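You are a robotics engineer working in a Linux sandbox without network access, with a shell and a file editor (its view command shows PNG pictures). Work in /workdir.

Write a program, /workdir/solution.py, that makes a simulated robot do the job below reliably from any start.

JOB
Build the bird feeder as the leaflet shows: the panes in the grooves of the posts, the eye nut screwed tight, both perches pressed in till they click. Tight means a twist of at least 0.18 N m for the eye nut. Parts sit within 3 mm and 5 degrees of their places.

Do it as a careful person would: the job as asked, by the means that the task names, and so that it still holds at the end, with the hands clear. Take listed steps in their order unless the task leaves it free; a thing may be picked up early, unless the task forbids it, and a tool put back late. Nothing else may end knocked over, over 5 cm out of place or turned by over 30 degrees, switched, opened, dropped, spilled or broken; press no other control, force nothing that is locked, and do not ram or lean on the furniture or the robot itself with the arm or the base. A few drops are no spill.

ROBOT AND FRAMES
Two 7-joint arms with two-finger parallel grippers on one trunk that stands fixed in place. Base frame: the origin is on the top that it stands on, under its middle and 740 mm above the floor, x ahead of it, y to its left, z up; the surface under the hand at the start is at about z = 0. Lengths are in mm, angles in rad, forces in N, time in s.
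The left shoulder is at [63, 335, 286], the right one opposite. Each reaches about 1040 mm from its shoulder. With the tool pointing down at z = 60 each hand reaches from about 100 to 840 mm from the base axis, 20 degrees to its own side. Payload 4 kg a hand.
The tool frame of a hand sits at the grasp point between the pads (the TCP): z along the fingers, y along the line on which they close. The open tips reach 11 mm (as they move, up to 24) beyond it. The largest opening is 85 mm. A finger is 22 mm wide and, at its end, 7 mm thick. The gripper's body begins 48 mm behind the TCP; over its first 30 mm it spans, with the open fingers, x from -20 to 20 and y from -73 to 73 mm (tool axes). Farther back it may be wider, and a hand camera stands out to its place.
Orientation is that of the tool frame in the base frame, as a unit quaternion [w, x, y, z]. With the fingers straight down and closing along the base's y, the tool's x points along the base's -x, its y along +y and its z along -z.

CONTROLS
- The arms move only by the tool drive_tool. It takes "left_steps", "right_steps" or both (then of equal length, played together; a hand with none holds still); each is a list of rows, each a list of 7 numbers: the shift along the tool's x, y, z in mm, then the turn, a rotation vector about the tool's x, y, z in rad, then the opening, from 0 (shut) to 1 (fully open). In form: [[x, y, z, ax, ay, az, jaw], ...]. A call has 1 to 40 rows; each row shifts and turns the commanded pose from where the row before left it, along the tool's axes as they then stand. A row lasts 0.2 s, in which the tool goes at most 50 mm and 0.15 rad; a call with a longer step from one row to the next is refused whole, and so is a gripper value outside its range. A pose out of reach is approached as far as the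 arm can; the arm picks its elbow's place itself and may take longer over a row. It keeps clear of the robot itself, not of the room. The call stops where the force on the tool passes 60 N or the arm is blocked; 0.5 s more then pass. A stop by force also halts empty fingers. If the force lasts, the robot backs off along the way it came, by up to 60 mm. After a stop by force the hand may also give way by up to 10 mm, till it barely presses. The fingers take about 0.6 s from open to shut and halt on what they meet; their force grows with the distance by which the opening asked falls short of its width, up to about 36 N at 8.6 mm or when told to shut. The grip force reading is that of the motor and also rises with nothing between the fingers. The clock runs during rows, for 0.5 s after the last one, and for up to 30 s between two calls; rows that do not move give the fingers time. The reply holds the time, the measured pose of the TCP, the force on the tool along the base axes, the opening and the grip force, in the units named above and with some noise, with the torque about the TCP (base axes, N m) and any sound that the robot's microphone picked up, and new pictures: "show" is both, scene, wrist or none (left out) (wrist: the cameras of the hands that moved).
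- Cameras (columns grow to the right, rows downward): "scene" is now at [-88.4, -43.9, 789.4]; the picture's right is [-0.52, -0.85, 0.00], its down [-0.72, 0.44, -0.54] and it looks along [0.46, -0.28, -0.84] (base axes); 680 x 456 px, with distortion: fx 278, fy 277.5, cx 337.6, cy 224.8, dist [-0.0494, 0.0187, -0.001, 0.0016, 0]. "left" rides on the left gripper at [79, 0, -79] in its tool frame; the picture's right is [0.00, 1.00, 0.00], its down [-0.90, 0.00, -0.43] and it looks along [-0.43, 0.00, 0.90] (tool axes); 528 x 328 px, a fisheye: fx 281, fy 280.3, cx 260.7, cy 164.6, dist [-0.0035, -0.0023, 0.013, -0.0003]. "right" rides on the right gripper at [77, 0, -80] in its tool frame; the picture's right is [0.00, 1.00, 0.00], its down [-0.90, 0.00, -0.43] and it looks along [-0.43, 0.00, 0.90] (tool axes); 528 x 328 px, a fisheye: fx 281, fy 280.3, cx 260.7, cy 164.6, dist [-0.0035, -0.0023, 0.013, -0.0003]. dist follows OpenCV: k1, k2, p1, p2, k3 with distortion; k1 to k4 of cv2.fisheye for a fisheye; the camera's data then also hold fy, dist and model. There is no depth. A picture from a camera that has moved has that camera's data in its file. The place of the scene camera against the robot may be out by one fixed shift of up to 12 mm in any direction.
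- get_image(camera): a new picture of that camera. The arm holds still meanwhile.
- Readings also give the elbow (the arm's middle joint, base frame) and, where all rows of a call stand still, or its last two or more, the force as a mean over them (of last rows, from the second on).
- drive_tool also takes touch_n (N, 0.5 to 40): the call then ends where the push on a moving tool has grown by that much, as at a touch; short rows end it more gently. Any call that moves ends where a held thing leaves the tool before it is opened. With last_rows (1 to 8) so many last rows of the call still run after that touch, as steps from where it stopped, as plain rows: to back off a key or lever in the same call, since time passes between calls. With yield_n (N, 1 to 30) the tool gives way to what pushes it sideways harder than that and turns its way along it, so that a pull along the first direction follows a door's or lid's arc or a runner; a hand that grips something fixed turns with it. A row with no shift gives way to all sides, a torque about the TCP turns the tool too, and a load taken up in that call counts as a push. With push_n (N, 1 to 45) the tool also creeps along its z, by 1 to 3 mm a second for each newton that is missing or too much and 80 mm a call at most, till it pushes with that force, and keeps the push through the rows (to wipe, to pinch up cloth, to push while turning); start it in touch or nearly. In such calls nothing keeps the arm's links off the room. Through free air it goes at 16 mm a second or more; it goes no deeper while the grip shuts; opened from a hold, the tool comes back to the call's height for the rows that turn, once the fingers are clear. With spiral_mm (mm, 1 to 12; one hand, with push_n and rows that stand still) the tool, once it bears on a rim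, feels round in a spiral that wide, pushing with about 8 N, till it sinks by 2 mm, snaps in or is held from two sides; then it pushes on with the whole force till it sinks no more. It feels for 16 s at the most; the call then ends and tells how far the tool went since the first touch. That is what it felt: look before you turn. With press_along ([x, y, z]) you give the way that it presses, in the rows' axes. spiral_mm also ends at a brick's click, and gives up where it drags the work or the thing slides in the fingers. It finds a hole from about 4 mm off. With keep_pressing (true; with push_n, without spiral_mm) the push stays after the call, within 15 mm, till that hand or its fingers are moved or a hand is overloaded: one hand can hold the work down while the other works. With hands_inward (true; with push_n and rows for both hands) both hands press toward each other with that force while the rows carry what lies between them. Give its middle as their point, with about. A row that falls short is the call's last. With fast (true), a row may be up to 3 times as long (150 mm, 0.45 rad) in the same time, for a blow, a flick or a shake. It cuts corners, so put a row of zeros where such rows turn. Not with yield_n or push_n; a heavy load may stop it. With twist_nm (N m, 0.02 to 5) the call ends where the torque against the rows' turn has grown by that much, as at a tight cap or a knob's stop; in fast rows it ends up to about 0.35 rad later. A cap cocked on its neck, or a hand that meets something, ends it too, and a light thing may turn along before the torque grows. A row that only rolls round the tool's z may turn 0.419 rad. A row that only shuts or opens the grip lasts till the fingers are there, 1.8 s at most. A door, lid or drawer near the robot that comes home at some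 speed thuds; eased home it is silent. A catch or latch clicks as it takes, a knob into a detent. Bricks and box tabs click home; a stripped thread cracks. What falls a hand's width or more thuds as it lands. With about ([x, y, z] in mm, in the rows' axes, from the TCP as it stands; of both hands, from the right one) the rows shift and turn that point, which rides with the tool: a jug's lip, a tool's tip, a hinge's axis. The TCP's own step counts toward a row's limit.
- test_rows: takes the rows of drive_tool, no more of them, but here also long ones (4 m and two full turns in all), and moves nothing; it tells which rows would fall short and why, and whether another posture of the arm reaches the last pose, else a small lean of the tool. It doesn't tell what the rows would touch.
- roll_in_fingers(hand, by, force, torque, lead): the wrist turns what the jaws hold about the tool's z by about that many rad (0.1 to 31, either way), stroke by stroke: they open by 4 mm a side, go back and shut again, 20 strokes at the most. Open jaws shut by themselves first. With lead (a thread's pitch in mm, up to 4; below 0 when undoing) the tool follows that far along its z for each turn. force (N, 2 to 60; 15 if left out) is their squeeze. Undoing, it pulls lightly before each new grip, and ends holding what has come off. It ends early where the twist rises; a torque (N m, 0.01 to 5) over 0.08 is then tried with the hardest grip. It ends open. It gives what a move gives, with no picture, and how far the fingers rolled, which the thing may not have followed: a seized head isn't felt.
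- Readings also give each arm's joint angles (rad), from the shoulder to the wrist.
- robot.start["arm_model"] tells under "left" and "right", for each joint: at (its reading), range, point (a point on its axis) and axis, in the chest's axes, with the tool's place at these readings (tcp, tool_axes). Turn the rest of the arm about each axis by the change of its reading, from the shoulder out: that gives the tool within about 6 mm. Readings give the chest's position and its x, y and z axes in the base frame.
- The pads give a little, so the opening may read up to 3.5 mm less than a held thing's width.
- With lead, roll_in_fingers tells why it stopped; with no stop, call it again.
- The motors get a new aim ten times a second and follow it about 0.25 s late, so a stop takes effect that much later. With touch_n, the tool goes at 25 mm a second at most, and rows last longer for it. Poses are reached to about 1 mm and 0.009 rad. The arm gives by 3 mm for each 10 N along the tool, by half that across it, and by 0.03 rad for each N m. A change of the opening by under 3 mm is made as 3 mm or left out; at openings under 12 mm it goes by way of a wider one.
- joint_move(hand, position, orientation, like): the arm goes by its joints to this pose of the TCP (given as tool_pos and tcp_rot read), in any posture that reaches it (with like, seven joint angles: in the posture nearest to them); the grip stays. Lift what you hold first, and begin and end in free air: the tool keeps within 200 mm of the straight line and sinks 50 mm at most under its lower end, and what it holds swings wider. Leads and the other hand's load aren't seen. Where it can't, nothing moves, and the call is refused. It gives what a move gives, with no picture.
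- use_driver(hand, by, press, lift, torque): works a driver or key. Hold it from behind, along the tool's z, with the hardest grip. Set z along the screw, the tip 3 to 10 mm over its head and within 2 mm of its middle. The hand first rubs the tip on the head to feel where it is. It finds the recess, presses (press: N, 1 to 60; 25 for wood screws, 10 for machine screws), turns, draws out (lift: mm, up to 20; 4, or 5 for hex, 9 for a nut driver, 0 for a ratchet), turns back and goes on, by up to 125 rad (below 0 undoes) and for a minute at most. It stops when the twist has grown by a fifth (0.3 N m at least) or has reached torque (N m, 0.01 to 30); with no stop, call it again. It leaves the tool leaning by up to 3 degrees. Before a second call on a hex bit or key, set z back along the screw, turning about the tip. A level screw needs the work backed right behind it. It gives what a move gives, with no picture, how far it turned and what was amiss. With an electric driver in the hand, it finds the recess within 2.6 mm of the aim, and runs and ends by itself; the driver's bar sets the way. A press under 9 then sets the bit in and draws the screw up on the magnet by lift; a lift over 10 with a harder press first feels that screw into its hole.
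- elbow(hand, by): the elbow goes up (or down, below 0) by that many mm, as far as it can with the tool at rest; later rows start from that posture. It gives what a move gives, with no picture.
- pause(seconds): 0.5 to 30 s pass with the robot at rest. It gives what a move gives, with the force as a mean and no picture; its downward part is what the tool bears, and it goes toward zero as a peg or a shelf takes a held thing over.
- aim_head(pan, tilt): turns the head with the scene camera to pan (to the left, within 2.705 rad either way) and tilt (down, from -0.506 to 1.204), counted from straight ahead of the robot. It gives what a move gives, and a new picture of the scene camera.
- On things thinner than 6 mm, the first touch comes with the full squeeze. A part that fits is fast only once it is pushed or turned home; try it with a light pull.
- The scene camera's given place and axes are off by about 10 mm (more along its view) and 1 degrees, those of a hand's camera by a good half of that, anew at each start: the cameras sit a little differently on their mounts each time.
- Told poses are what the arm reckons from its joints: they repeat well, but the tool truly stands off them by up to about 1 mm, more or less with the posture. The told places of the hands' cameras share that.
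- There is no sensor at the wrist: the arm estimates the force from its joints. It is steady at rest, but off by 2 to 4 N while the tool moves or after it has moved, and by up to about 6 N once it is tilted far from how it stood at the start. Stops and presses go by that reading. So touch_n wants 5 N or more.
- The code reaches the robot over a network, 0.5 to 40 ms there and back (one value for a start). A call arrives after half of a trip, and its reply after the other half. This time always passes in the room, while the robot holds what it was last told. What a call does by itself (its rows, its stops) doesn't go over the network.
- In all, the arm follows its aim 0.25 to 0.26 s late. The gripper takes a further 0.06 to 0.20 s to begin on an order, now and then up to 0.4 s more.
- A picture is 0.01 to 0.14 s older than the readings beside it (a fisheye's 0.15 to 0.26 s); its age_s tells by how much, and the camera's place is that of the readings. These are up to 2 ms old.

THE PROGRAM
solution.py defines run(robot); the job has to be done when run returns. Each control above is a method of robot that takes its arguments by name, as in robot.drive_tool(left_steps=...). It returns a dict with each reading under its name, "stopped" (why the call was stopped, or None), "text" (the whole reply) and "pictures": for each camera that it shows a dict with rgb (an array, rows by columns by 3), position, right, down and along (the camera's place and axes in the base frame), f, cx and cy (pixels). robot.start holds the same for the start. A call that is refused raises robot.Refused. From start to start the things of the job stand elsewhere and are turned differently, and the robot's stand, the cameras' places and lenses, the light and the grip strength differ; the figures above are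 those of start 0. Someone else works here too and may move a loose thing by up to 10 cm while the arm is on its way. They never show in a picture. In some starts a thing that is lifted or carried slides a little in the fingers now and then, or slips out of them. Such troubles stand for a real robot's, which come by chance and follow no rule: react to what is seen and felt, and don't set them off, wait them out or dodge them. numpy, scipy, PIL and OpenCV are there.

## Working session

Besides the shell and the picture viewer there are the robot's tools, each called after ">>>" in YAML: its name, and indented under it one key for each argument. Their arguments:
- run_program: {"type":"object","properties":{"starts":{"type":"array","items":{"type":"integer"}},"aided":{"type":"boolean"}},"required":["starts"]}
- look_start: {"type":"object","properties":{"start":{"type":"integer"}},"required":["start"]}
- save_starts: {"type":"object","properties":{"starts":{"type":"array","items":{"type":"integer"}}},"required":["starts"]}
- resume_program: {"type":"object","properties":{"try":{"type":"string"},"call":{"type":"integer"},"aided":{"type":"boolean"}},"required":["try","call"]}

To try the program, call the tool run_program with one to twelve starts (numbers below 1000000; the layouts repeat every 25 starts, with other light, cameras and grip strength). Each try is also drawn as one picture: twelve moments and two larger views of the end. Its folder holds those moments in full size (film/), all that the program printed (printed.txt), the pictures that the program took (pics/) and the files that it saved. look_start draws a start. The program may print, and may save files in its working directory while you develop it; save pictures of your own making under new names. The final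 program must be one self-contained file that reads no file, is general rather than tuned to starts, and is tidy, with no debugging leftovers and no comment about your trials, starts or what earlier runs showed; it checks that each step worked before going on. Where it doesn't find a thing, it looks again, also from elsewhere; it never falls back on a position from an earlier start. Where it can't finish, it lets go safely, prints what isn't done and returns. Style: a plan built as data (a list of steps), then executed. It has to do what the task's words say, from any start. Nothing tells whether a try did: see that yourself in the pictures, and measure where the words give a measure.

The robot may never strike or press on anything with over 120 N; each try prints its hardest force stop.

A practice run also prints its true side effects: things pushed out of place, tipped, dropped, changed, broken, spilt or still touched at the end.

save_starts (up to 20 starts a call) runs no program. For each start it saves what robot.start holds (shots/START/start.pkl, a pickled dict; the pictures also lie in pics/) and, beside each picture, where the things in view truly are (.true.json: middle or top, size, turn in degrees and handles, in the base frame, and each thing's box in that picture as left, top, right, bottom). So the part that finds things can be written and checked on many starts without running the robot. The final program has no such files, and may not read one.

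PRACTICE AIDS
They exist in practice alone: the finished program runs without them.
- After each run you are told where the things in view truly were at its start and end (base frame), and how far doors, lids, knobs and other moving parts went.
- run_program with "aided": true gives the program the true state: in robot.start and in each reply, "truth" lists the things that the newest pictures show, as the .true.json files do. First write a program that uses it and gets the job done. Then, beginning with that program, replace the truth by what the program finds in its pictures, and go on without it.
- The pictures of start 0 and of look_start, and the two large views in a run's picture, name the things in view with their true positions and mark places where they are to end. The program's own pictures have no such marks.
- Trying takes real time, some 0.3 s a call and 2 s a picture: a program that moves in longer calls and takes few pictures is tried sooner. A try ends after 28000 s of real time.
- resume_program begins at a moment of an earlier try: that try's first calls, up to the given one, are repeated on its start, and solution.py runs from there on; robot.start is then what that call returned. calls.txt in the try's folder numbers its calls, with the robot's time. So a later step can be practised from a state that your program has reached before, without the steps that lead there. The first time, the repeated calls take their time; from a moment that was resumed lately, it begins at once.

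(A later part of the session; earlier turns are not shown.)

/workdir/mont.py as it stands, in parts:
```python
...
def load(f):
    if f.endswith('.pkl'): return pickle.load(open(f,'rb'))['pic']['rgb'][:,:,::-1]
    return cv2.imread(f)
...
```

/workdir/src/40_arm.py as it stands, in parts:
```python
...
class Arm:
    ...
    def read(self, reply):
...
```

```bash
cd /workdir && cat src/30_vision.py src/40_arm.py
```

```text
# ---------------------------------------------------------------- pictures

class View:
    """A picture of a hand's fisheye camera. The mount holds the error of the camera's told place."""

    def __init__(self, picture, tool, gap, mount):
        self.rgb = np.asarray(picture["rgb"], np.float32)
        self.smooth = cv2.GaussianBlur(self.rgb, (0, 0), 0.6)
        self.told = shift(*picture["position"])
        axes = np.array([picture[key] for key in ("right", "down", "along")]).T
        self.told[:3, :3] = Rotation.from_matrix(axes).as_matrix()
        self.focal = np.array([picture["f"], picture["fy"]])
        self.centre = np.array([picture["cx"], picture["cy"]])
        self.lens = np.array(picture["dist"])
        self.size = np.array(self.rgb.shape[1::-1])
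        self.tool, self.gap, self.mount = tool, gap, mount

    @property
    def camera(self):
        return self.told @ twist(self.mount)

    def _spread(self, angle):
        k, a = self.lens, angle ** 2
        return 1 + a * (k[0] + a * (k[1] + a * (k[2] + a * k[3])))

    def project(self, points, camera=None):
        local = apply(inv(self.camera if camera is None else camera), points)
        off = np.hypot(local[..., 0], local[..., 1]) + 1e-9
        angle = np.arctan2(off, local[..., 2])
        return local[..., :2] * (angle * self._spread(angle) / off)[..., None] * self.focal + self.centre

    def rays(self, pixels):
        flat = (np.asarray(pixels, float) - self.centre) / self.focal
        seen = np.linalg.norm(flat, axis=-1) + 1e-9
        angle = seen
        for _ in range(6):
            angle = seen / self._spread(angle)
        local = np.concatenate([flat * (np.sin(angle) / seen)[..., None], np.cos(angle)[..., None]], axis=-1)
        return local @ self.camera[:3, :3].T

    def inside(self, pixels, margin=4):
        return np.all((pixels > margin) & (pixels < self.size - 1 - margin), axis=-1)

    def hidden(self, points, others):
        eye = self.camera[:3, 3]
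        out = np.zeros(len(points), bool)
        for shape, pose, grow in [(fingers(self.gap), self.tool, 1.0)] + [(*other, 0.5) for other in others]:
            back = inv(pose)
            out |= shape.hides(apply(back, eye), apply(back, points), grow)
        return out

    def outline(self, shape, pose, others=()):
        """The marks of a shape that this picture shows: their places on it, pixels, normals and labels."""
        eye = apply(inv(pose), self.camera[:3, 3])
        points, tangents, radii, tapers, labels = np.split(shape.marks, [3, 6, 7, 8], axis=1)
        ahead = np.sum((eye - points) * tangents, axis=1, keepdims=True)
        sight = eye - points - ahead * tangents
        lean = (np.abs(radii) - tapers * ahead) / (np.linalg.norm(sight, axis=1, keepdims=True) + 1e-9)
        outward = np.sign(radii) * unit(np.cross(tangents, sight)) * np.sqrt((1 - lean ** 2).clip(0)) + unit(sight) * lean
        points, tangents = points + np.abs(radii) * outward, unit(tangents - tapers * outward)
        pixels = self.project(apply(pose, points))
        run = self.project(apply(pose, points + 0.1 * tangents)) - pixels
        scale = 0.1 * self.focal[0] / np.linalg.norm(points - eye, axis=1)
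        keep = self.inside(pixels) & (np.linalg.norm(run, axis=1) > 0.12 * scale) & (np.abs(lean[:, 0]) < 1)
        keep[keep] = ~shape.hides(eye, points[keep], -0.12)
        keep[keep] = ~self.hidden(apply(pose, points[keep]), others)
        return points[keep], pixels[keep], unit(run[keep])[:, ::-1] * (1, -1), labels[keep, 0]

    def slopes(self, pixels, normals, reach):
        """How fast the colour changes along the normals, at half-pixel steps: the steps, slopes and their peaks."""
        steps = np.arange(-reach - 1.0, reach + 1.01, 0.5)
        line = pixels[:, None] + steps[:, None] * normals[:, None]
        sideways = normals[:, None, ::-1] * (1, -1)
        colours = sum(cv2.remap(self.smooth, (line + side * sideways).astype(np.float32), None, cv2.INTER_CUBIC,
                                borderMode=cv2.BORDER_REPLICATE) for side in (-1, 0, 1)) / 3
        slope = np.linalg.norm(colours[:, 2:] - colours[:, :-2], axis=2)
        return steps[2:-2], slope, (slope[:, 1:-1] >= slope[:, :-2]) & (slope[:, 1:-1] > slope[:, 2:])

    def edges(self, pixels, normals, reach):
        """How far along its normal the likeliest edge lies from each pixel, and how clear it is (0 to 1)."""
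        steps, slope, peaks = self.slopes(pixels, normals, reach)
        merit = np.sqrt(slope[:, 1:-1]) * peaks * np.exp(-0.5 * (steps / (0.7 * reach)) ** 2)
        rows, best = np.arange(len(pixels)), merit.argmax(1)
        a, b, c = (slope[rows, best + k] for k in range(3))
        offset = steps[best] + 0.25 * ((c - a) / np.maximum(2 * b - a - c, 1e-6)).clip(-1, 1)
        return offset, clearness(b) * (merit.max(1) > 0)


def clearness(slope):
    return ((slope - 3.0) / 12.0).clip(0, 1)


FINGERS = {}


def fingers(gap):
    """The part of the hand that its own camera sees."""
    whole = hand(gap)
    if whole not in FINGERS:
        FINGERS[whole] = Shape()
        FINGERS[whole].solids, FINGERS[whole].balls = whole.solids[:9], whole.balls[:9]
    return FINGERS[whole]


def crowding(pixels, normals, labels):
    """For each mark, the distance across to the nearest other line that runs beside it."""
    room = np.full(len(pixels), 9.0)
    i, j = cKDTree(pixels).query_pairs(12.0, output_type="ndarray").T
    beside = (labels[i] != labels[j]) & (np.abs(np.sum(normals[i] * normals[j], axis=1)) > 0.95)
    i, j = i[beside], j[beside]
    across = np.abs(np.sum((pixels[i] - pixels[j]) * normals[i], axis=1))
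    apart = across > 0.15
    np.minimum.at(room, np.r_[i[apart], j[apart]], np.r_[across[apart], across[apart]])
    return room


def weights_of(pixels, normals, labels):
    """Marks count for less on a long line, and where another line runs close beside them."""
    apart = ((crowding(pixels, normals, labels) - 1.0) / 2.5).clip(0.3, 1)
    return apart * (1 + np.bincount(labels.astype(int))[labels.astype(int)] / 6.0) ** -0.5


def match(view, shape, pose, others, reach):
    """Pairs the marks of a shape with edges in a picture: points, edge pixels, normals, weights and hits."""
    points, pixels, normals, labels = view.outline(shape, pose, others)
    if not len(points):
        return points, pixels, normals, np.zeros(0), np.zeros(0)
    offset, clear = view.edges(pixels, normals, reach)
    return (points, pixels + offset[:, None] * normals, normals, clear * weights_of(pixels, normals, labels),
            (np.abs(offset) < 1.0) * (clear > 0.15))


SCATTER = np.random.default_rng(0).standard_normal((1500, 6)) * np.linspace(0, 1.3, 1500)[:, None] ** 0.3


def sweep(shape, pivot, rest, views, slack, others, reach=24):
    """The step about the pivot that lays the most marks on edges, found by trying many at once."""
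    rates, profiles = [], []
    for view in views:
        points, pixels, normals, labels = view.outline(shape, pivot @ rest, others)
        if len(points):
            moved = [view.project(apply(pivot @ twist(step) @ rest, points)) for step in np.diag(slack / 50)]
            rates.append(50 * np.sum((np.array(moved) - pixels) * normals, axis=2))
            _, slope, peaks = view.slopes(pixels, normals, reach)
            profiles.append(np.sqrt(slope[:, 1:-1].clip(4, 60) - 4) / 6 * peaks * weights_of(pixels, normals, labels)[:, None])
    if not rates:
        return np.zeros(6)
    rates, profiles = np.hstack(rates), np.vstack(profiles).astype(np.float32)
    rows = np.arange(len(profiles))
    best = np.zeros((1, 6))
    for spread, blur, keep in ((1.0, 3.0, 6), (0.3, 2.0, 3), (0.1, 1.4, 1)):
        soft = cv2.filter2D(profiles, -1, np.exp(-0.5 * (np.arange(-8, 9) / blur) ** 2)[None]).clip(None, profiles.max())
        soft -= soft.mean(1, keepdims=True)
        soft[:, [0, -1]] = 0
        trials = np.vstack([best, np.resize(best, SCATTER.shape) + spread * SCATTER])
        columns = (2 * (trials @ rates + reach)).round().clip(0, 4 * reach).astype(int)
        merit = soft[rows, columns].sum(1) - 0.15 * np.sum(trials ** 2, axis=1)
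        best = trials[np.argsort(-merit)[:keep]]
    return best[0] * slack


def solve(residuals, start, slack, softness):
    """Robust least squares about zero; slack is how far each unknown may be expected from it."""
    x = start.copy()
    for _ in range(3):
        r = residuals(x)
        steps = np.diag(slack.clip(None, 1.0) * 1e-3)
        jacobian = np.array([(residuals(x + step)[0] - r[0]) / step.sum() for step in steps]).T
        weight = r[1] ** 2 / (1 + (r[0] / softness) ** 2) / 0.4 ** 2
        normal = jacobian.T @ (jacobian * weight[:, None]) + np.diag(slack ** -2.0)
        x = x - np.linalg.solve(normal, jacobian.T @ (weight * r[0]) + x / slack ** 2)
    return x


def fit(shape, pose, views, slack, others=(), reaches=(2.5, 1.5, 1.5), pivot=None, mount=None):
    """Refines a pose on the edges in some pictures; returns it and the share of its marks that were found.

    The slack (mm, then degrees) holds along the axes of the pivot, a pose that is the shape's own if left out.
    With a mount, that is refined too, in place.
    """
    pivot = pose if pivot is None else pivot
    rest = inv(pivot) @ pose
    slack = np.r_[slack[:3], np.radians(slack[3:])] + 1e-4
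    if mount is None:
        x = sweep(shape, pivot, rest, views, slack, others)
    else:
        slack, x = np.r_[slack, 8, 8, 8, 0.015, 0.015, 0.015], np.r_[np.zeros(6), mount]
    found = np.zeros(0)
    for reach in reaches:
        pairs = [(view, *match(view, shape, pivot @ twist(x) @ rest, others, reach)) for view in views]
        found = np.concatenate([pair[5] for pair in pairs])
        weights = np.concatenate([pair[4] for pair in pairs])

        def residuals(x):
            trial = pivot @ twist(x) @ rest
            return np.concatenate([
                np.sum((view.project(apply(trial, points), None if mount is None else view.told @ twist(x[6:]))
                        - edges) * normals, axis=1) for view, points, edges, normals, _, _ in pairs]), weights

        x = solve(residuals, x, slack, 0.3 * reach)
        if mount is not None:
            mount[:] = x[6:]
    return pivot @ twist(x) @ rest, found.sum() / max(len(found), 12)


# ---------------------------------------------------------------- the arms

class Trouble(Exception):
    """A step did not go as planned."""


FULL_GAP, UPPER_ARM, FOREARM, WRIST_TO_TCP = 85.0, 421.0, 314.0, 309.5
CAMERA = shift(78, 0, -80) @ turn("y", -25.5) @ turn("z", 90)


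def upright(place, yaw):
    """The tool pointing down; at yaw 0 its camera is on the robot's side."""
    return shift(*place) @ turn("z", yaw) @ DOWN


def looking(target, distance, yaw, pitch):
    """The tool's pose for a view of a point, along a heading and so far off the plumb line."""
    camera = turn("z", yaw) @ turn("y", 25.5 - pitch) @ DOWN @ CAMERA
    camera[:3, 3] = target - distance * camera[:3, 2]
    return camera @ inv(CAMERA)


class Arm:
    def __init__(self, robot, side):
        self.robot, self.side = robot, side
        self.shoulder = np.array([60.0, 330.0 if side == "left" else -330.0, 286.0])
        self.mount = np.zeros(6)
        self.read(robot.start)
        self.opening = min(self.gap, FULL_GAP)

    def read(self, reply):
        w, x, y, z = reply[f"{self.side}_tcp_rot"]
        self.pose = shift(*reply[f"{self.side}_tool_pos"])
        self.pose[:3, :3] = Rotation.from_quat([x, y, z, w]).as_matrix()
        self.gap = reply[f"{self.side}_finger_gap"]
        self.force = np.array(reply[f"{self.side}_wrist_force"])
        self.moment = np.array(reply[f"{self.side}_moment"])
        self.reply = reply
        return reply

    def strain(self, tool):
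        """How near a pose is to the limits of the arm: 1 is at a limit."""
        along = tool[:3, 2]
        span = tool[:3, 3] - WRIST_TO_TCP * along - self.shoulder
        length = np.linalg.norm(span)
        way = span / length
        ahead = (length ** 2 + UPPER_ARM ** 2 - FOREARM ** 2) / (2 * length)
        elbow = way * ahead + unit(UP - way * way[2]) * np.sqrt(max(UPPER_ARM ** 2 - ahead ** 2, 0))
        forearm = span - elbow
        bend, roll = angle_between(forearm, along), angle_between(np.cross(along, forearm), tool[:3, 1])
        return max((length - 500) / 228, (450 - length) / 170, (bend - 75) / 38, (45 - bend) / 33, roll / 168)

    def _posture(self, tool):
        """Place, lean and yaw, with the yaw counted so that the wrist never turns through its stop."""
        along = tool[:3, 2]
        lean = unit(np.cross(along, UP)) * np.radians(angle_between(-UP, along))
        bearing = heading(tool[:3, 3] - WRIST_TO_TCP * along - self.shoulder)
        yaw = heading(-(twist(np.r_[0, 0, 0, -lean]) @ tool)[:3, 0])
        return np.r_[tool[:3, 3], lean, bearing + (yaw - bearing) % 360]

    def between(self, a, b, step=40.0, swing=8.0):
        """The poses from a to b, in steps of so many mm and degrees at the most."""
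        a, b = self._posture(a), self._posture(b)
        change = b - a
        turned = np.degrees(np.linalg.norm(change[3:6])) + abs(change[6])
        count = int(max(np.linalg.norm(change[:3]) / step, turned / swing)) + 1
        return [twist(p[:6]) @ turn("z", p[6]) @ DOWN for p in a + np.outer(np.arange(1, count + 1) / count, change)]

    def play(self, rows, **options):
        """Plays rows of steps with the present opening; returns why they stopped, if they did."""
        rows = [[*map(float, row), float(self.opening / FULL_GAP)] for row in rows]
        while rows:
            some, rows = rows[:40], rows[40:]
            asked = {key: value for key, value in options.items() if key != "show" or not rows}
            if self.read(self.robot.drive_tool(**{f"{self.side}_steps": some}, **asked))["stopped"]:
                return self.reply["stopped"]
        return None

    def follow(self, poses, **options):
        return self.play([untwist(inv(a) @ b) for a, b in zip([self.pose] + poses, poses)], **options)

    def move(self, *goals, step=40.0, **options):
        """Goes through the goals in straight lines, coming to rest at each."""
        poses = [self.pose]
        for goal in goals:
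            poses += self.between(poses[-1], goal, step) + [goal]
        return self.follow(poses[1:], **options)

    def error(self, goal):
        return np.linalg.norm(goal[:3, 3] - self.pose[:3, 3])

    def settle(self, goal, tip=np.zeros(3), within=0.3):
        """Small moves land a little off: repeats one until a point on the tool stands where it should."""
        for _ in range(5):
            if np.linalg.norm((apply(goal, tip) - apply(self.pose, tip))[:2]) < within:
                break
            self.move(goal)

    def grip(self, opening):
        self.opening = opening
        self.play(np.zeros((1, 6)))

    def picture(self):
        self.play(np.zeros((2, 6)), show="wrist")
        return View(self.reply["pictures"][self.side], self.pose, self.gap, self.mount)
```

```bash
cd /workdir && cat src/50_bench.py src/70_steps.py devtail.py build.py dev.py vv.py
```

```text
# ---------------------------------------------------------------- what stands where, and ways between it

@dataclass(eq=False)
class Part:
    kind: Kind
    pose: np.ndarray
    seat: np.ndarray = None     # its pose in the floor's frame, once it is built in


class Bench:
    def __init__(self, robot):
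        self.robot = robot
        self.arm, self.helper = Arm(robot, "right"), Arm(robot, "left")
        self.floor, self.parts = None, []
        self.fixtures = [(LEAFLET, np.eye(4))]
        self.load, self.in_hand = None, None

    def loose(self, kind):
        return [part for part in self.parts if part.kind is kind and part.seat is None]

    def built(self, kind=None):
        return [part for part in self.parts if kind in (None, part.kind) and part.seat is not None]

    def place_floor(self, pose):
        self.floor.pose = pose
        for part in self.built():
            part.pose = pose @ part.seat

    def things(self, *without):
        if self.load is not None:
            self.load.pose = self.arm.pose @ self.in_hand
        return [(part.kind.shape, part.pose) for part in self.parts if part not in without] + self.fixtures

    def room(self, tool, gap, *without, laden=False, within=15.0):
        """The least distance from the hand, and from its load if asked, to anything else."""
        others = self.things(self.load, *without) + [(hand(self.helper.gap), self.helper.pose)]
        for shape, pose in [(hand(gap), tool)] + ([(self.load.kind.shape, tool @ self.in_hand)] if laden else []):
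            within = min(within, (shape.skin @ pose[2, :3]).min() + pose[2, 3])
            back = inv(pose)
            for other, where in others:
                if within > 0:
                    within = shape.gap(other, back @ where, within)
        return within

    def route(self, goal, margin=12.0):
        """The lowest clear way to a pose: up, across and down."""
        arm, laden = self.arm, self.load is not None
        gap = arm.gap if laden else max(arm.gap, arm.opening)

        def lifts(end):
            free, least = [], min(self.room(end, gap, laden=laden) - 1, margin / 2)
            for by in range(0, 330, 15):
                room = self.room(raised(end, by), gap, laden=laden)
                if by and (room < least or arm.strain(raised(end, by)) > 0.98):
                    break
                free += [by] if by % 30 == 0 else []
            return [(by, min(margin, self.room(raised(end, by), gap, laden=laden) - 1)) for by in free]

        options = sorted(itertools.product(lifts(arm.pose), lifts(goal)), key=lambda pair: pair[0][0] + pair[1][0])
        for (up, room_up), (down, room_down) in options:
            if min(room_up, room_down) < 0.75 * margin:
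                continue
            a, b = raised(arm.pose, up), raised(goal, down)
            poses = arm.between(a, b, 15.0, 6.0)
            poses = poses[::4] + poses[2::4] + poses[1::2]
            if all(arm.strain(pose) < 1.0 or arm.strain(pose) <= arm.strain(arm.pose) for pose in poses) and all(
                    self.room(pose, gap, laden=laden) >= min(room_up, room_down) for pose in poses):
                return [a] * (up > 0) + [b] * (down > 0) + [goal]
        return None

    def travel(self, goal):
        route = self.route(goal) or self.route(goal, 5.0)
        if route is None:
            raise Trouble("no clear way for the hand")
        stopped = self.arm.move(*route, step=30.0 if self.load else 45.0)
        if stopped or self.arm.error(goal) > 8:
            raise Trouble(f"the hand did not get where it was sent: {stopped}")

    def merit(self, tool, gap, part, clear):
        """How well a pose suits the arm and the hand, with the pose from which it is approached."""
        strain = max(self.arm.strain(tool), self.arm.strain(clear))
        if strain > 0.95:
            return -np.inf
        room = min(self.room(blend(tool, clear, share), gap, part, within=10.0) for share in (0, 0.3, 0.6, 1))
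        return room - 8 * max(strain - 0.6, 0) if room > 0 else -np.inf

    def best_tool(self, part, pose, grip, approach):
        """Among the turns of a part at a pose, the one that suits a grip best, and how well."""
        poses = [pose @ spin for spin in part.kind.turns if (pose @ spin @ grip)[2, 2] < -0.55]
        merits = [self.merit(each @ grip, part.kind.opening, part, approach(each @ grip))
                  - 0.02 * angle_between((each @ grip)[:3, 2], -UP) for each in poses]
        return (poses[int(np.argmax(merits))], max(merits)) if poses else (None, -np.inf)


# ---------------------------------------------------------------- the steps

FLAT, RESTING, HELD = (4, 4, 0.3, 0.1, 0.1, 3), (3, 3, 0.5, 1, 1, 3), (2, 0.7, 2, 0.5, 2, 0.5)


def backed_off(tool):
    return tool @ shift(z=-45)


def refit(bench, part, views, slack, **options):
    pose, share = fit(part.kind.shape, part.pose, views, slack, bench.things(part), **options)
    note("fit", part, pose, share, views)
    if share < 0.55:
        return False
    if part is bench.floor:
        bench.place_floor(pose)
    else:
        part.pose = pose
    return True


def view_of(bench, target, distance, yaw, pitch):
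    bench.travel(looking(target, distance, yaw, pitch))
    return bench.arm.picture()


def park_helper(bench):
    bench.helper.move(upright((330, 420, 330), 180), step=45.0)


def calibrate(bench):
    """Finds where the hand's camera truly sits, from views of the floor all round."""
    arm, floor = bench.arm, bench.floor
    views = [view_of(bench, floor.pose[:3, 3], 370, yaw, 20) for yaw in (90, 270)]
    bench.place_floor(find(bench, FLOORS, views)[0])
    refit(bench, floor, views, (10, 10, 0.1, 0.05, 0.05, 4), reaches=(12, 8, 5, 3), mount=arm.mount)
    for yaw in (320, 230, 140, 50):
        bench.travel(shift(*floor.pose[:3, 3]) @ turn("z", yaw) @ upright((45, 0, 125), 0))
        views.append(arm.picture())
    if not refit(bench, floor, views, (10, 10, 0.1, 0.05, 0.05, 4), reaches=(5, 3, 2, 1.5), mount=arm.mount):
        raise Trouble("the floor is not clearly seen")
    note("mount", arm.mount[:3], np.degrees(arm.mount[3:]))


def pick(bench, part, seat):
    """Takes a part with a grip that also suits its seat; returns the turn of it that is to go there."""
    arm, kind = bench.arm, part.kind
    options = []
    for rank, grip in enumerate(kind.grips):
        here, merit_here = bench.best_tool(part, part.pose, grip, backed_off)
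        if here is not None and merit_here > -np.inf:
            there, merit_there = bench.best_tool(part, bench.floor.pose @ seat, grip,
                                                 lambda tool: raised(tool, kind.entry + 10))
            options.append((min(merit_here, merit_there) + 0.1 * (merit_here + merit_there) - 0.02 * rank,
                            grip, here, there))
    if not options or max(option[0] for option in options) == -np.inf:
        raise Trouble(f"no grip reaches the {kind.name}")
    merit, grip, part.pose, there = max(options, key=lambda option: option[0])
    note("grip", merit, grip, part.pose @ grip, there @ grip)
    arm.opening = kind.opening
    bench.travel(backed_off(part.pose @ grip))
    if not refit(bench, part, [arm.picture()], RESTING):
        raise Trouble(f"the {kind.name} is not where it was seen")
    tool = part.pose @ grip
    arm.move(backed_off(tool), tool, step=15.0)
    arm.settle(tool, within=0.5)
    arm.grip(0)
    if abs(arm.gap + 1 - kind.width) > 3.5:
        raise Trouble(f"the fingers missed the {kind.name}")
    bench.load, bench.in_hand = part, inv(arm.pose) @ part.pose
    refit(bench, part, [arm.picture()], HELD, pivot=arm.pose)
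    bench.in_hand = inv(arm.pose) @ part.pose
    arm.move(raised(arm.pose, 35), step=10.0)
    view = arm.picture()
    bench.things()
    refit(bench, part, [view], HELD, pivot=arm.pose)
    bench.in_hand = inv(arm.pose) @ part.pose
    return inv(bench.floor.pose) @ there


def sight_in(bench, seat):
    """Brings the load just above its seat, going by pictures of both."""
    arm, part = bench.arm, bench.load

    def above():
        return raised(bench.floor.pose @ seat, part.kind.entry + 10) @ inv(bench.in_hand)

    bench.travel(above())
    for _ in range(4):
        view = arm.picture()
        bench.things()
        if not refit(bench, part, [view], HELD, pivot=arm.pose):
            raise Trouble(f"the {part.kind.name} is not in the fingers as it was")
        bench.in_hand = inv(arm.pose) @ part.pose
        if not refit(bench, bench.floor, [view], FLAT):
            raise Trouble("the floor is not where it was seen")
        off = arm.error(above())
        arm.move(above())
        if off < 2.0:
            return


def lower(bench, seat):
    arm, part = bench.arm, bench.load
    goal = bench.floor.pose @ seat @ inv(bench.in_hand)
    foot = bench.in_hand[:3, 3]
    entry = part.kind.entry
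    arm.move(raised(goal, entry + 3))
    arm.settle(raised(goal, entry + 3), foot)
    note("at entry", apply(inv(bench.floor.pose @ seat) @ arm.pose, foot))
    stopped = arm.move(raised(goal, entry - 6), step=1.5, touch_n=6)
    note("entered", bool(stopped), apply(inv(bench.floor.pose @ seat) @ arm.pose, foot), arm.force)
    if stopped:
        arm.picture()
        arm.play(np.zeros((3, 6)), push_n=8, spiral_mm=3, press_along=list(map(float, -arm.pose[2, :3])))
        note("spiral", apply(inv(bench.floor.pose @ seat) @ arm.pose, foot))
    if arm.pose[2, 3] > goal[2, 3] + 12:
        stopped = arm.move(raised(goal, 10), step=5.0, touch_n=8)
        note("slid", bool(stopped), apply(inv(bench.floor.pose @ seat) @ arm.pose, foot), arm.force)
    stopped = arm.move(raised(goal, -10), step=1.5, touch_n=6)
    note("seated", bool(stopped), apply(inv(bench.floor.pose @ seat) @ arm.pose, foot), arm.force)


def let_go(bench, seat):
    arm, part = bench.arm, bench.load
    arm.grip(part.kind.opening)
    bench.load, part.seat, part.pose = None, seat, bench.floor.pose @ seat
    arm.move(raised(arm.pose, 30) if part.kind is not CONES else backed_off(arm.pose), step=15.0)
    refit(bench, part, [arm.picture()], (2, 2, 4, 1, 1, 3))
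    part.seat = inv(bench.floor.pose) @ part.pose
    note("built", part.kind.name, part.seat)


def build_in(bench, kind, number):
    part = min(bench.loose(kind), key=lambda part: np.linalg.norm(part.pose[:2, 3] - bench.floor.pose[:2, 3]))
    seat = pick(bench, part, kind.seats[number])
    sight_in(bench, seat)
    lower(bench, seat)
    let_go(bench, seat)


# ---- DEV
import pickle, time as _time
KINDS = {"bird feeder floor": FLOORS, "seed cone": CONES, "grooved post": POSTS, "feeder pane": PANES, "feeder roof": ROOFS, "eye nut": NUTS, "round perch": PERCHES}
DEV = dict(n=0, calls=0, truth=None)
np.set_printoptions(precision=2, suppress=True, linewidth=200)
def ps(T): return '%s %s' % (T[:3, 3].round(2), Rotation.from_matrix(T[:3, :3]).as_euler('xyz', degrees=True).round(1))
def tpose(t):
    k = KINDS[t["name"]]; x, y, z = t["centre"]
    if k is FLOORS: return shift(x, y, 0) @ turn("z", t["yaw"] - 90)
    if k is PERCHES: return shift(x, y, z) @ turn("z", t["yaw"])
    if k is PANES: return shift(x, y, z) @ turn("z", t["yaw"]) @ turn("x", t["tilt"]) @ shift(z=-50)
    return shift(x, y, t["foot_top_z"][0] - (0.5 if k is POSTS else 0)) @ turn("z", t["yaw"])
def note(what, *a):
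    if what == "fit":
        part, pose, share, views = a
        d = untwist(inv(part.pose) @ pose)
        print('   fit %s v%s share %.2f moved %s %s -> %s' % (part.kind.name, [v.n for v in views], share, d[:3], np.degrees(d[3:]), ps(pose)))
        return
    print('  ', what, *[ps(x) if getattr(x, 'shape', 0) == (4, 4) else x for x in a])
class Spy:
    def __init__(s, r): s._r = r; s.start = r.start
    def __getattr__(s, k):
        f = getattr(s._r, k)
        if not callable(f) or k == 'Refused': return f
        def g(**kw):
            o = f(**kw); DEV['calls'] += 1; DEV['t'] = o.get('t', DEV.get('t'))
            if o.get('truth'): DEV['truth'] = o['truth']
            x = [l for l in o['text'].split('\n') if any(w in l.lower() for w in ('sound', 'heard', 'click', 'thud', 'stop', 'short'))]
            x = [l for l in x if 'changed by as much as was asked' not in l]
            if x: print('      [%d t%.0f]' % (DEV['calls'], DEV['t']), ' | '.join(x))
            return o
        return g
_picture = Arm.picture
def _pic(self):
    v = _picture(self); v.n = DEV['n']; DEV['n'] += 1
    b = DEV.get('bench')
    pickle.dump(dict(pic=self.reply['pictures'][self.side], tool=v.tool, gap=v.gap, mount=self.mount.copy(), truth=self.reply.get('truth'), call=DEV['calls'], side=self.side, state=state(b) if b and b.floor else None), open('v%03d.pkl' % v.n, 'wb'))
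    return v
Arm.picture = _pic
ALL = [FLOORS, CONES, POSTS, PANES, ROOFS, NUTS, PERCHES]
FIX = [LEAFLET, PLATE, RACK, HOLDER, RESTS]
def state(b):
    b.things()
    return dict(parts=[(ALL.index(p.kind), p.pose.copy(), None if p.seat is None else p.seat.copy()) for p in b.parts], fix=[(FIX.index(s), p) for s, p in b.fixtures],
                load=b.parts.index(b.load) if b.load else None, in_hand=b.in_hand, mounts=(b.arm.mount.copy(), b.helper.mount.copy()), opening=b.arm.opening, calls=DEV['calls'], n=DEV['n'])
def restore(b, s):
    b.parts = [Part(ALL[k], p, q) for k, p, q in s['parts']]; b.floor = [p for p in b.parts if p.kind is FLOORS][0]
    b.fixtures = [(FIX[k], p) for k, p in s['fix']]; b.load = None if s['load'] is None else b.parts[s['load']]; b.in_hand = s['in_hand']
    b.arm.mount[:], b.helper.mount[:] = s['mounts']; b.arm.opening = s['opening']; DEV['calls'] = s['calls']; DEV['n'] = s['n']
def find(bench, kind, views):
    return [tpose(t) for t in DEV['truth'] if KINDS.get(t['name']) is kind]
def survey(bench):
    for t in bench.robot.start['truth']:
        k = KINDS.get(t['name'])
        if k is None: continue
        p = Part(k, tpose(t)); bench.parts.append(p)
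        foot = shift(*p.pose[:2, 3]) @ turn('z', t['yaw'])
        if k is FLOORS: bench.floor = p
        else: bench.fixtures += [(PLATE, foot)] * (k in (CONES, NUTS, PERCHES))
        if k in (POSTS, PANES, PERCHES): bench.fixtures.append(({POSTS: RACK, PANES: HOLDER, PERCHES: RESTS}[k], foot))
def run(robot):
    robot = Spy(robot); bench = DEV['bench'] = Bench(robot)
    first = 0
    if STATE is not None: first, s = pickle.loads(STATE); restore(bench, s)
    for i, (f, *a) in list(enumerate(PLAN))[first:LAST]:
        print('STEP', i, f.__name__, *[getattr(x, 'name', x) for x in a], 'after call', DEV['calls'], 't', DEV.get('t'), 'cpu %.0f' % _time.process_time())
        if bench.floor: pickle.dump((i, state(bench)), open('s%02d.pkl' % i, 'wb'))
        try: f(bench, *a)
        except Trouble as e:
            print('TROUBLE', e); bench.arm.picture(); break
    else: pickle.dump((i + 1, state(bench)), open('s%02d.pkl' % (i + 1), 'wb')); print('END after call', DEV['calls'])
def watch(bench):
    T = looking(bench.floor.pose[:3, 3] + (0, 0, 130), 300, -70, 75); print(bench.helper.strain(T), ps(T))
    bench.helper.move(raised(T, 100), T); print(bench.helper.error(T)); bench.helper.picture(); DEV['watch'] = True
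_lower = lower
def lower(bench, seat):
    if bench.load.kind is ROOFS: watch(bench)
    if bench.helper.pose[1, 3] < 200: print('   left', bench.helper.picture().n)
    _lower(bench, seat)
    if bench.load.kind is ROOFS: bench.helper.picture()
PLAN = [(park_helper,), (survey,), (calibrate,), (build_in, CONES, 0), (watch,)] + [(build_in, POSTS, k) for k in range(4)] + [(build_in, PANES, k) for k in range(4)] + [(park_helper,), (build_in, ROOFS, 0)]
import sys,glob,pickle
# usage: build.py [last [statefile [extra.py]]]
s=''.join(open(f).read() for f in sorted(glob.glob('/workdir/src/[1-8]*.py')))
a=sys.argv[1:]
if a[:1]!=['final']:
    s+=open('/workdir/devtail.py').read()
    s+='LAST = %s\n'%(a[0] if a else None)
    st=None
    if len(a)>1 and a[1]!='-':
        st=open(a[1],'rb').read(); print('resume at call',pickle.loads(st)[1]['calls'])
    s+='STATE = %r\n'%st
    if len(a)>2: s+=open(a[2]).read()
open('/workdir/solution.py','w').write(s)
import glob,pickle,os,sys,time
_src=''.join(open(f).read() for f in sorted(glob.glob('/workdir/src/[1-8]*.py')))
exec(compile(_src,'SRC','exec'))
np.set_printoptions(precision=2,suppress=True,linewidth=170)
def ld(f): return pickle.load(open(f,'rb'))
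def oldview(f,mount):
    d=ld(f); T=shift(*d['p']); T[:3,:3]=d['R']; return View(d['pic'],T,d['gap'],mount)
def show(view,items,sc=3,crop=True,reach=1.5,pad=12):
    im=cv2.resize(view.rgb[:,:,::-1].clip(0,255).astype(np.uint8),None,fx=sc,fy=sc,interpolation=cv2.INTER_CUBIC); al=[]
    for i,(sh,po) in enumerate(items):
        P,px,n,l=view.outline(sh,po,items[:i]+items[i+1:])
        if not len(px): continue
        off,cl=view.edges(px,n,reach); al.append(px)
        for p,o,c in zip(px,off,cl):
            cv2.circle(im,tuple(int(round(a*16)) for a in (p+.5)*sc-.5),20,(0,255,0) if abs(o)<.5 and c>.15 else (0,255,255) if abs(o)<1.2 and c>.15 else (255,0,255),-1,cv2.LINE_AA,4)
    if crop and al:
        a=np.vstack(al); lo=((a.min(0)-pad).clip(0)*sc).astype(int); hi=((a.max(0)+pad)*sc).astype(int); im=im[lo[1]:hi[1],lo[0]:hi[0]]
    return im
def sheet(ims,out='/workdir/v/a.png',W=1600):
    rows=[];cur=[]
    for im in ims:
        if cur and sum(i.shape[1] for i in cur)+im.shape[1]>W: rows.append(cur);cur=[]
        cur.append(im[:,:W])
    rows.append(cur)
    R=[]
    for r in rows:
        h=max(i.shape[0] for i in r); x=np.hstack([np.pad(i,((0,h-i.shape[0]),(0,0),(0,0))) for i in r]); R.append(x)
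    w=max(x.shape[1] for x in R)
    cv2.imwrite(out,np.vstack([np.pad(x,((0,0),(0,w-x.shape[1]),(0,0))) for x in R]))
def ps(T): return '%s rpy %s'%(T[:3,3].round(2),Rotation.from_matrix(T[:3,:3]).as_euler('xyz',degrees=True).round(2))
from dev import *
ALL = [FLOORS, CONES, POSTS, PANES, ROOFS, NUTS, PERCHES]
FIX = [LEAFLET, PLATE, RACK0, HOLDER, RESTS]
def lv(run,n):
    f=glob.glob('/workdir/runs/%03d_*/v%03d.pkl'%(run,n))[0] if isinstance(run,int) else glob.glob('/workdir/runs/%s/v%03d.pkl'%(run,n))[0]
    d=ld(f); v=View(d['pic'],d['tool'],d['gap'],d['mount']); v.d=d; s=d['state']
    v.items=[(ALL[k].shape,p) for k,p,q in s['parts']] if s else []; v.fix=[(FIX[k],p) for k,p in s['fix']] if s else []
    v.load=s and s['load']; v.n=n
    return v
def raw(v,sc=1,label=True):
    im=cv2.resize(v.rgb[:,:,::-1].clip(0,255).astype(np.uint8),None,fx=sc,fy=sc,interpolation=cv2.INTER_CUBIC)
    if label: cv2.putText(im,str(v.n),(4,14),0,0.5,(0,255,255),1)
    return im
if __name__=='__main__':
    run=sys.argv[1]; run=int(run) if run.isdigit() else run; sc=float(sys.argv[2]); ims=[]
    for a in sys.argv[3:]:
        v=lv(run,int(a.rstrip('o')))
        ims.append(show(v,v.items+v.fix,sc,crop=False) if a.endswith('o') else raw(v,sc))
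    sheet(ims)
```

View /workdir/start0/pics/000_scene.png

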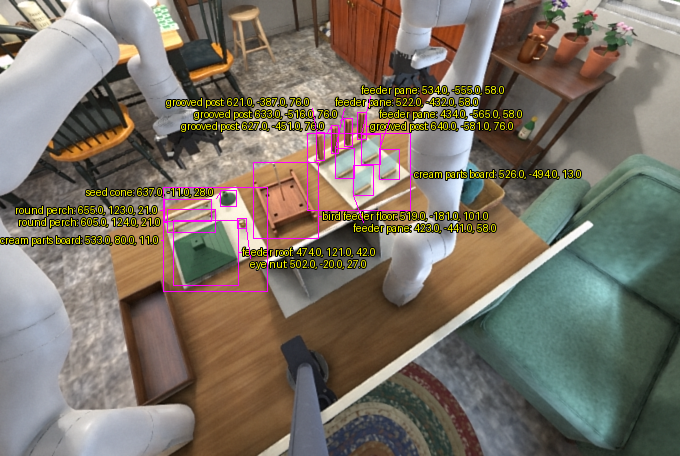

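```bash
cd /workdir && cat lay.py | head -40; ls runs/*/ | head -100; ls shots/3 shots/3/pics; python3 - <<'E'
import pickle,json,glob
d=pickle.load(open('shots/3/start.pkl','rb')); print(d.keys()); print(d['text'][:1500])
print(open(glob.glob('shots/3/pics/*scene*.true.json')[0]).read()[:3000])
E
```

```text
import json,glob,pickle,sys
for s in range(25):
    T={}
    for c in ['scene','left','right']:
        for t in json.load(open(f'shots/{s}/pics/000_{c}.true.json'))['things']:
            T[(t['name'],tuple(t['centre']))]=t
    d=pickle.load(open(f'shots/{s}/start.pkl','rb'))
    print('---',s,d['left_tool_pos'],d['right_tool_pos'],d['head pan, tilt'],d['chest position'], d['pictures']['scene']['position'])
    for k in sorted(T):
        t=T[k]; 
        if len(sys.argv)>1 and t['name'] not in ('bird feeder floor','cream parts board','leaflet'): continue
        print('   ',t['name'],t['centre'],t['size'],t['yaw'],t['tilt'],{a:b for a,b in t.items() if a not in('name','centre','size','yaw','tilt','box')})
runs/002_start1/:
pics

runs/004_start0/:
calls.txt
film
film.png
pics
printed.txt
solution.py

runs/005_start0/:
calls.txt
film
film.png
leaf0.pkl
leaf1.pkl
leaf2.pkl
leaf3.pkl
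leaf4.pkl
leaf5.pkl
leaf6.pkl
pics
printed.txt
solution.py

runs/006_start0/:
L00.pkl
L01.pkl
L02.pkl
L03.pkl
L04.pkl
L05.pkl
L06.pkl
L07.pkl
L08.pkl
L09.pkl
L10.pkl
L11.pkl
L12.pkl
L13.pkl
L14.pkl
L15.pkl
L16.pkl
L17.pkl
L18.pkl
L19.pkl
L20.pkl
L21.pkl
L22.pkl
L23.pkl
L24.pkl
L25.pkl
L26.pkl
L27.pkl
L28.pkl
R00.pkl
R01.pkl
R02.pkl
R03.pkl
R04.pkl
R05.pkl
R06.pkl
R07.pkl
R08.pkl
R09.pkl
R10.pkl
R11.pkl
R12.pkl
R13.pkl
R14.pkl
R15.pkl
R16.pkl
R17.pkl
R18.pkl
R19.pkl
R20.pkl
calls.txt
film
film.png
pics
printed.txt
solution.py

runs/007_start0/:
G0.pkl
G1.pkl
G2.pkl
G3.pkl
G4.pkl
G5.pkl
G6.pkl
G7.pkl
H0.pkl
H1.pkl
H2.pkl
H3.pkl
H4.pkl
H5.pkl
H6.pkl
shots/3:
pics
start.pkl

shots/3/pics:
000_left.json
000_left.png
000_left.true.json
000_right.json
000_right.png
000_right.true.json
000_scene.json
000_scene.png
000_scene.true.json
dict_keys(['stopped', 'text', 't', 'left_tool_pos', 'left_tcp_rot', 'left_wrist_force', 'left_moment', 'left_finger_gap', 'left_grip_force', 'left_joint angles', 'left_elbow', 'right_tool_pos', 'right_tcp_rot', 'right_wrist_force', 'right_moment', 'right_finger_gap', 'right_grip_force', 'right_joint angles', 'right_elbow', 'chest position', 'chest axes', 'head pan, tilt', 'pictures', 'arm_model'])
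t: 0.0
left_tool_pos: [540.9, -47.7, 343.5]
left_tcp_rot: [-0.001, 0.0, 1.0, 0.0]
left_wrist_force: [0.0, 0.0, 0.0]
left_moment: [0.0, 0.0, 0.0]
left_finger_gap: 85.2
left_grip_force: 0.1
left_joint angles: [0.614, 0.831, -0.206, 0.483, 0.157, 1.836, 2.428]
left_elbow: [315.9, 156.2, 570.1]
right_tool_pos: [442.5, -487.1, 305.6]
right_tcp_rot: [0.0, 0.001, 1.0, 0.0]
right_wrist_force: [0.0, 0.0, 0.0]
right_moment: [0.0, 0.0, 0.0]
right_finger_gap: 85.2
right_grip_force: 0.1
right_joint angles: [0.089, 0.288, 0.644, 1.574, -0.176, 1.34, -2.566]
right_elbow: [183.1, -326.0, 688.0]
chest position: [0.0, -0.1, 285.8]
chest axes: [[1.0, -0.0002, 0.0], [0.0002, 1.0, 0.0], [0.0, 0.0, 1.0]]
head pan, tilt: [-0.25, 0.881]
{"time_s": 0.0, "things": [{"name": "bird feeder floor", "centre": [510.0, -196.0, 101.0], "size": [150.0, 244.0, 201.0], "yaw": 95.0, "tilt": 0, "foot_top_z": [0.0, 201.0], "box": [315, 197, 394, 288]}, {"name": "seed cone", "centre": [626.0, -39.0, 28.0], "size": [60.0, 60.0, 40.0], "yaw": 82.0, "tilt": 0, "foot_top_z": [8.0, 48.0], "box": [282, 215, 302, 233]}, {"name": "grooved post", "centre": [624.0, -606.0, 76.0], "size": [18.0, 18.0, 131.0], "yaw": 87.0, "tilt": 0, "foot_top_z": [10.0, 141.0], "box": [460, 159, 477, 191]}, {"name": "feeder pane", "centre": [430.0, -436.0, 58.0], "size": [81.0, 3.0, 100.0], "yaw": 87.0, "tilt": 3, "foot_top_z": [8.0, 108.0], "box": [427, 223, 461, 252]}, {"name": "grooved post", "centre": [627.0, -541.0, 76.0], "size": [18.0, 18.0, 131.0], "yaw": 87.0, "tilt": 0, "foot_top_z": [10.0, 141.0], "box": [441, 162, 457, 193]}, {"name": "feeder pane", "centre": [423.0, -560.0, 58.0], "size": [81.0, 3.0, 100.0], "yaw": 87.0, "tilt": 3, "foot_top_z": [8.0, 108.0], "box": [467, 216, 503, 244]}, {"name": "grooved post", "centre": [631.0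, -476.0, 76.0], "size": [18.0, 18.0, 131.0], "yaw": 177.0, "tilt": 0, "foot_top_z": [10.0, 141.0], "box": [422, 165, 436, 197]}, {"name": "feeder pane", "centre": [530.0, -441.0, 58.0], "size": [81.0, 3.0, 100.0], "yaw": 87.0, "tilt": 3, "foot_top_z": [8.0, 108.0], "box": [415, 198, 446, 226]}, {"name": "grooved post", "centre": [634.0, -411.0, 76.0], "size": [18.0, 18.0, 131.0], "yaw": -3.0, "tilt": 0, "foot_top_z": [10.0, 141.0], "box": [403, 167, 416, 199]}, {"name": "feeder pane", "centre": [523.0, -565.0, 58.0], "size": [81.0, 3.0, 100.0], "yaw": 87.0, "tilt": 3, "foot_top_z": [8.0, 108.0], "box": [453, 192, 487, 220]}, {"name": "feeder roof", "centre": [480.0, 112.0, 42.0], "size": [164.0, 164.0, 68.0], "yaw": 82.0, "tilt": 0, "foot_top_z": [8.0, 76.0], "box": [211, 246, 277, 304]}, {"name": "eye nut", "centre": [491.0, -31.0, 27.0], "size": [28.0, 20.0, 39.0], "yaw": 82.0, "tilt": 0, "foot_top_z": [8.0, 47.0], "box": [291, 253, 301, 264]}, {"name": "round perch", "centre": [611.0, 99.0, 21.0], "size": [164.0, 10.0, 10.0], "yaw": 82.0, "tilt": 9, "foot_top_z": [15.0, 27.0], "box": [218, 232, 275, 239]}, {"name": "round perch", "centre": [660.0, 92.0, 21.0], "size": [164.0, 10.0, 10.0], "yaw": 82.0, "tilt": 9, "foot_top_z": [15.0, 27.0], "box": [220, 219, 275, 226]}, {"name": "cream parts board", "centre": [524.0, -503.0, 13.0], "size": [270.0, 300.0, 26.0], "yaw": 87.0, "tilt": 0, "foot_top_z": [0.0, 26.0], "box": [390, 183, 511, 269]}, {"name": "leaflet", "centre": [248.0, -297.0, 133.0], "size": [420.0, 193.0, 265.0], "yaw": 89.0, "tilt": 0, "foot_top_z": [0.0, 265.0], "box": [328, 263, 521, 377]}]}
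```

```bash
cd /workdir && nproc && free -g && python3 vv.py 010_start2 1 0 1 2 3 4 5 6 7 8 9 10 11
```

```text
2
               total        used        free      shared  buff/cache   available
Mem:               3           0           3           0           0           3
Swap:              0           0           0
```

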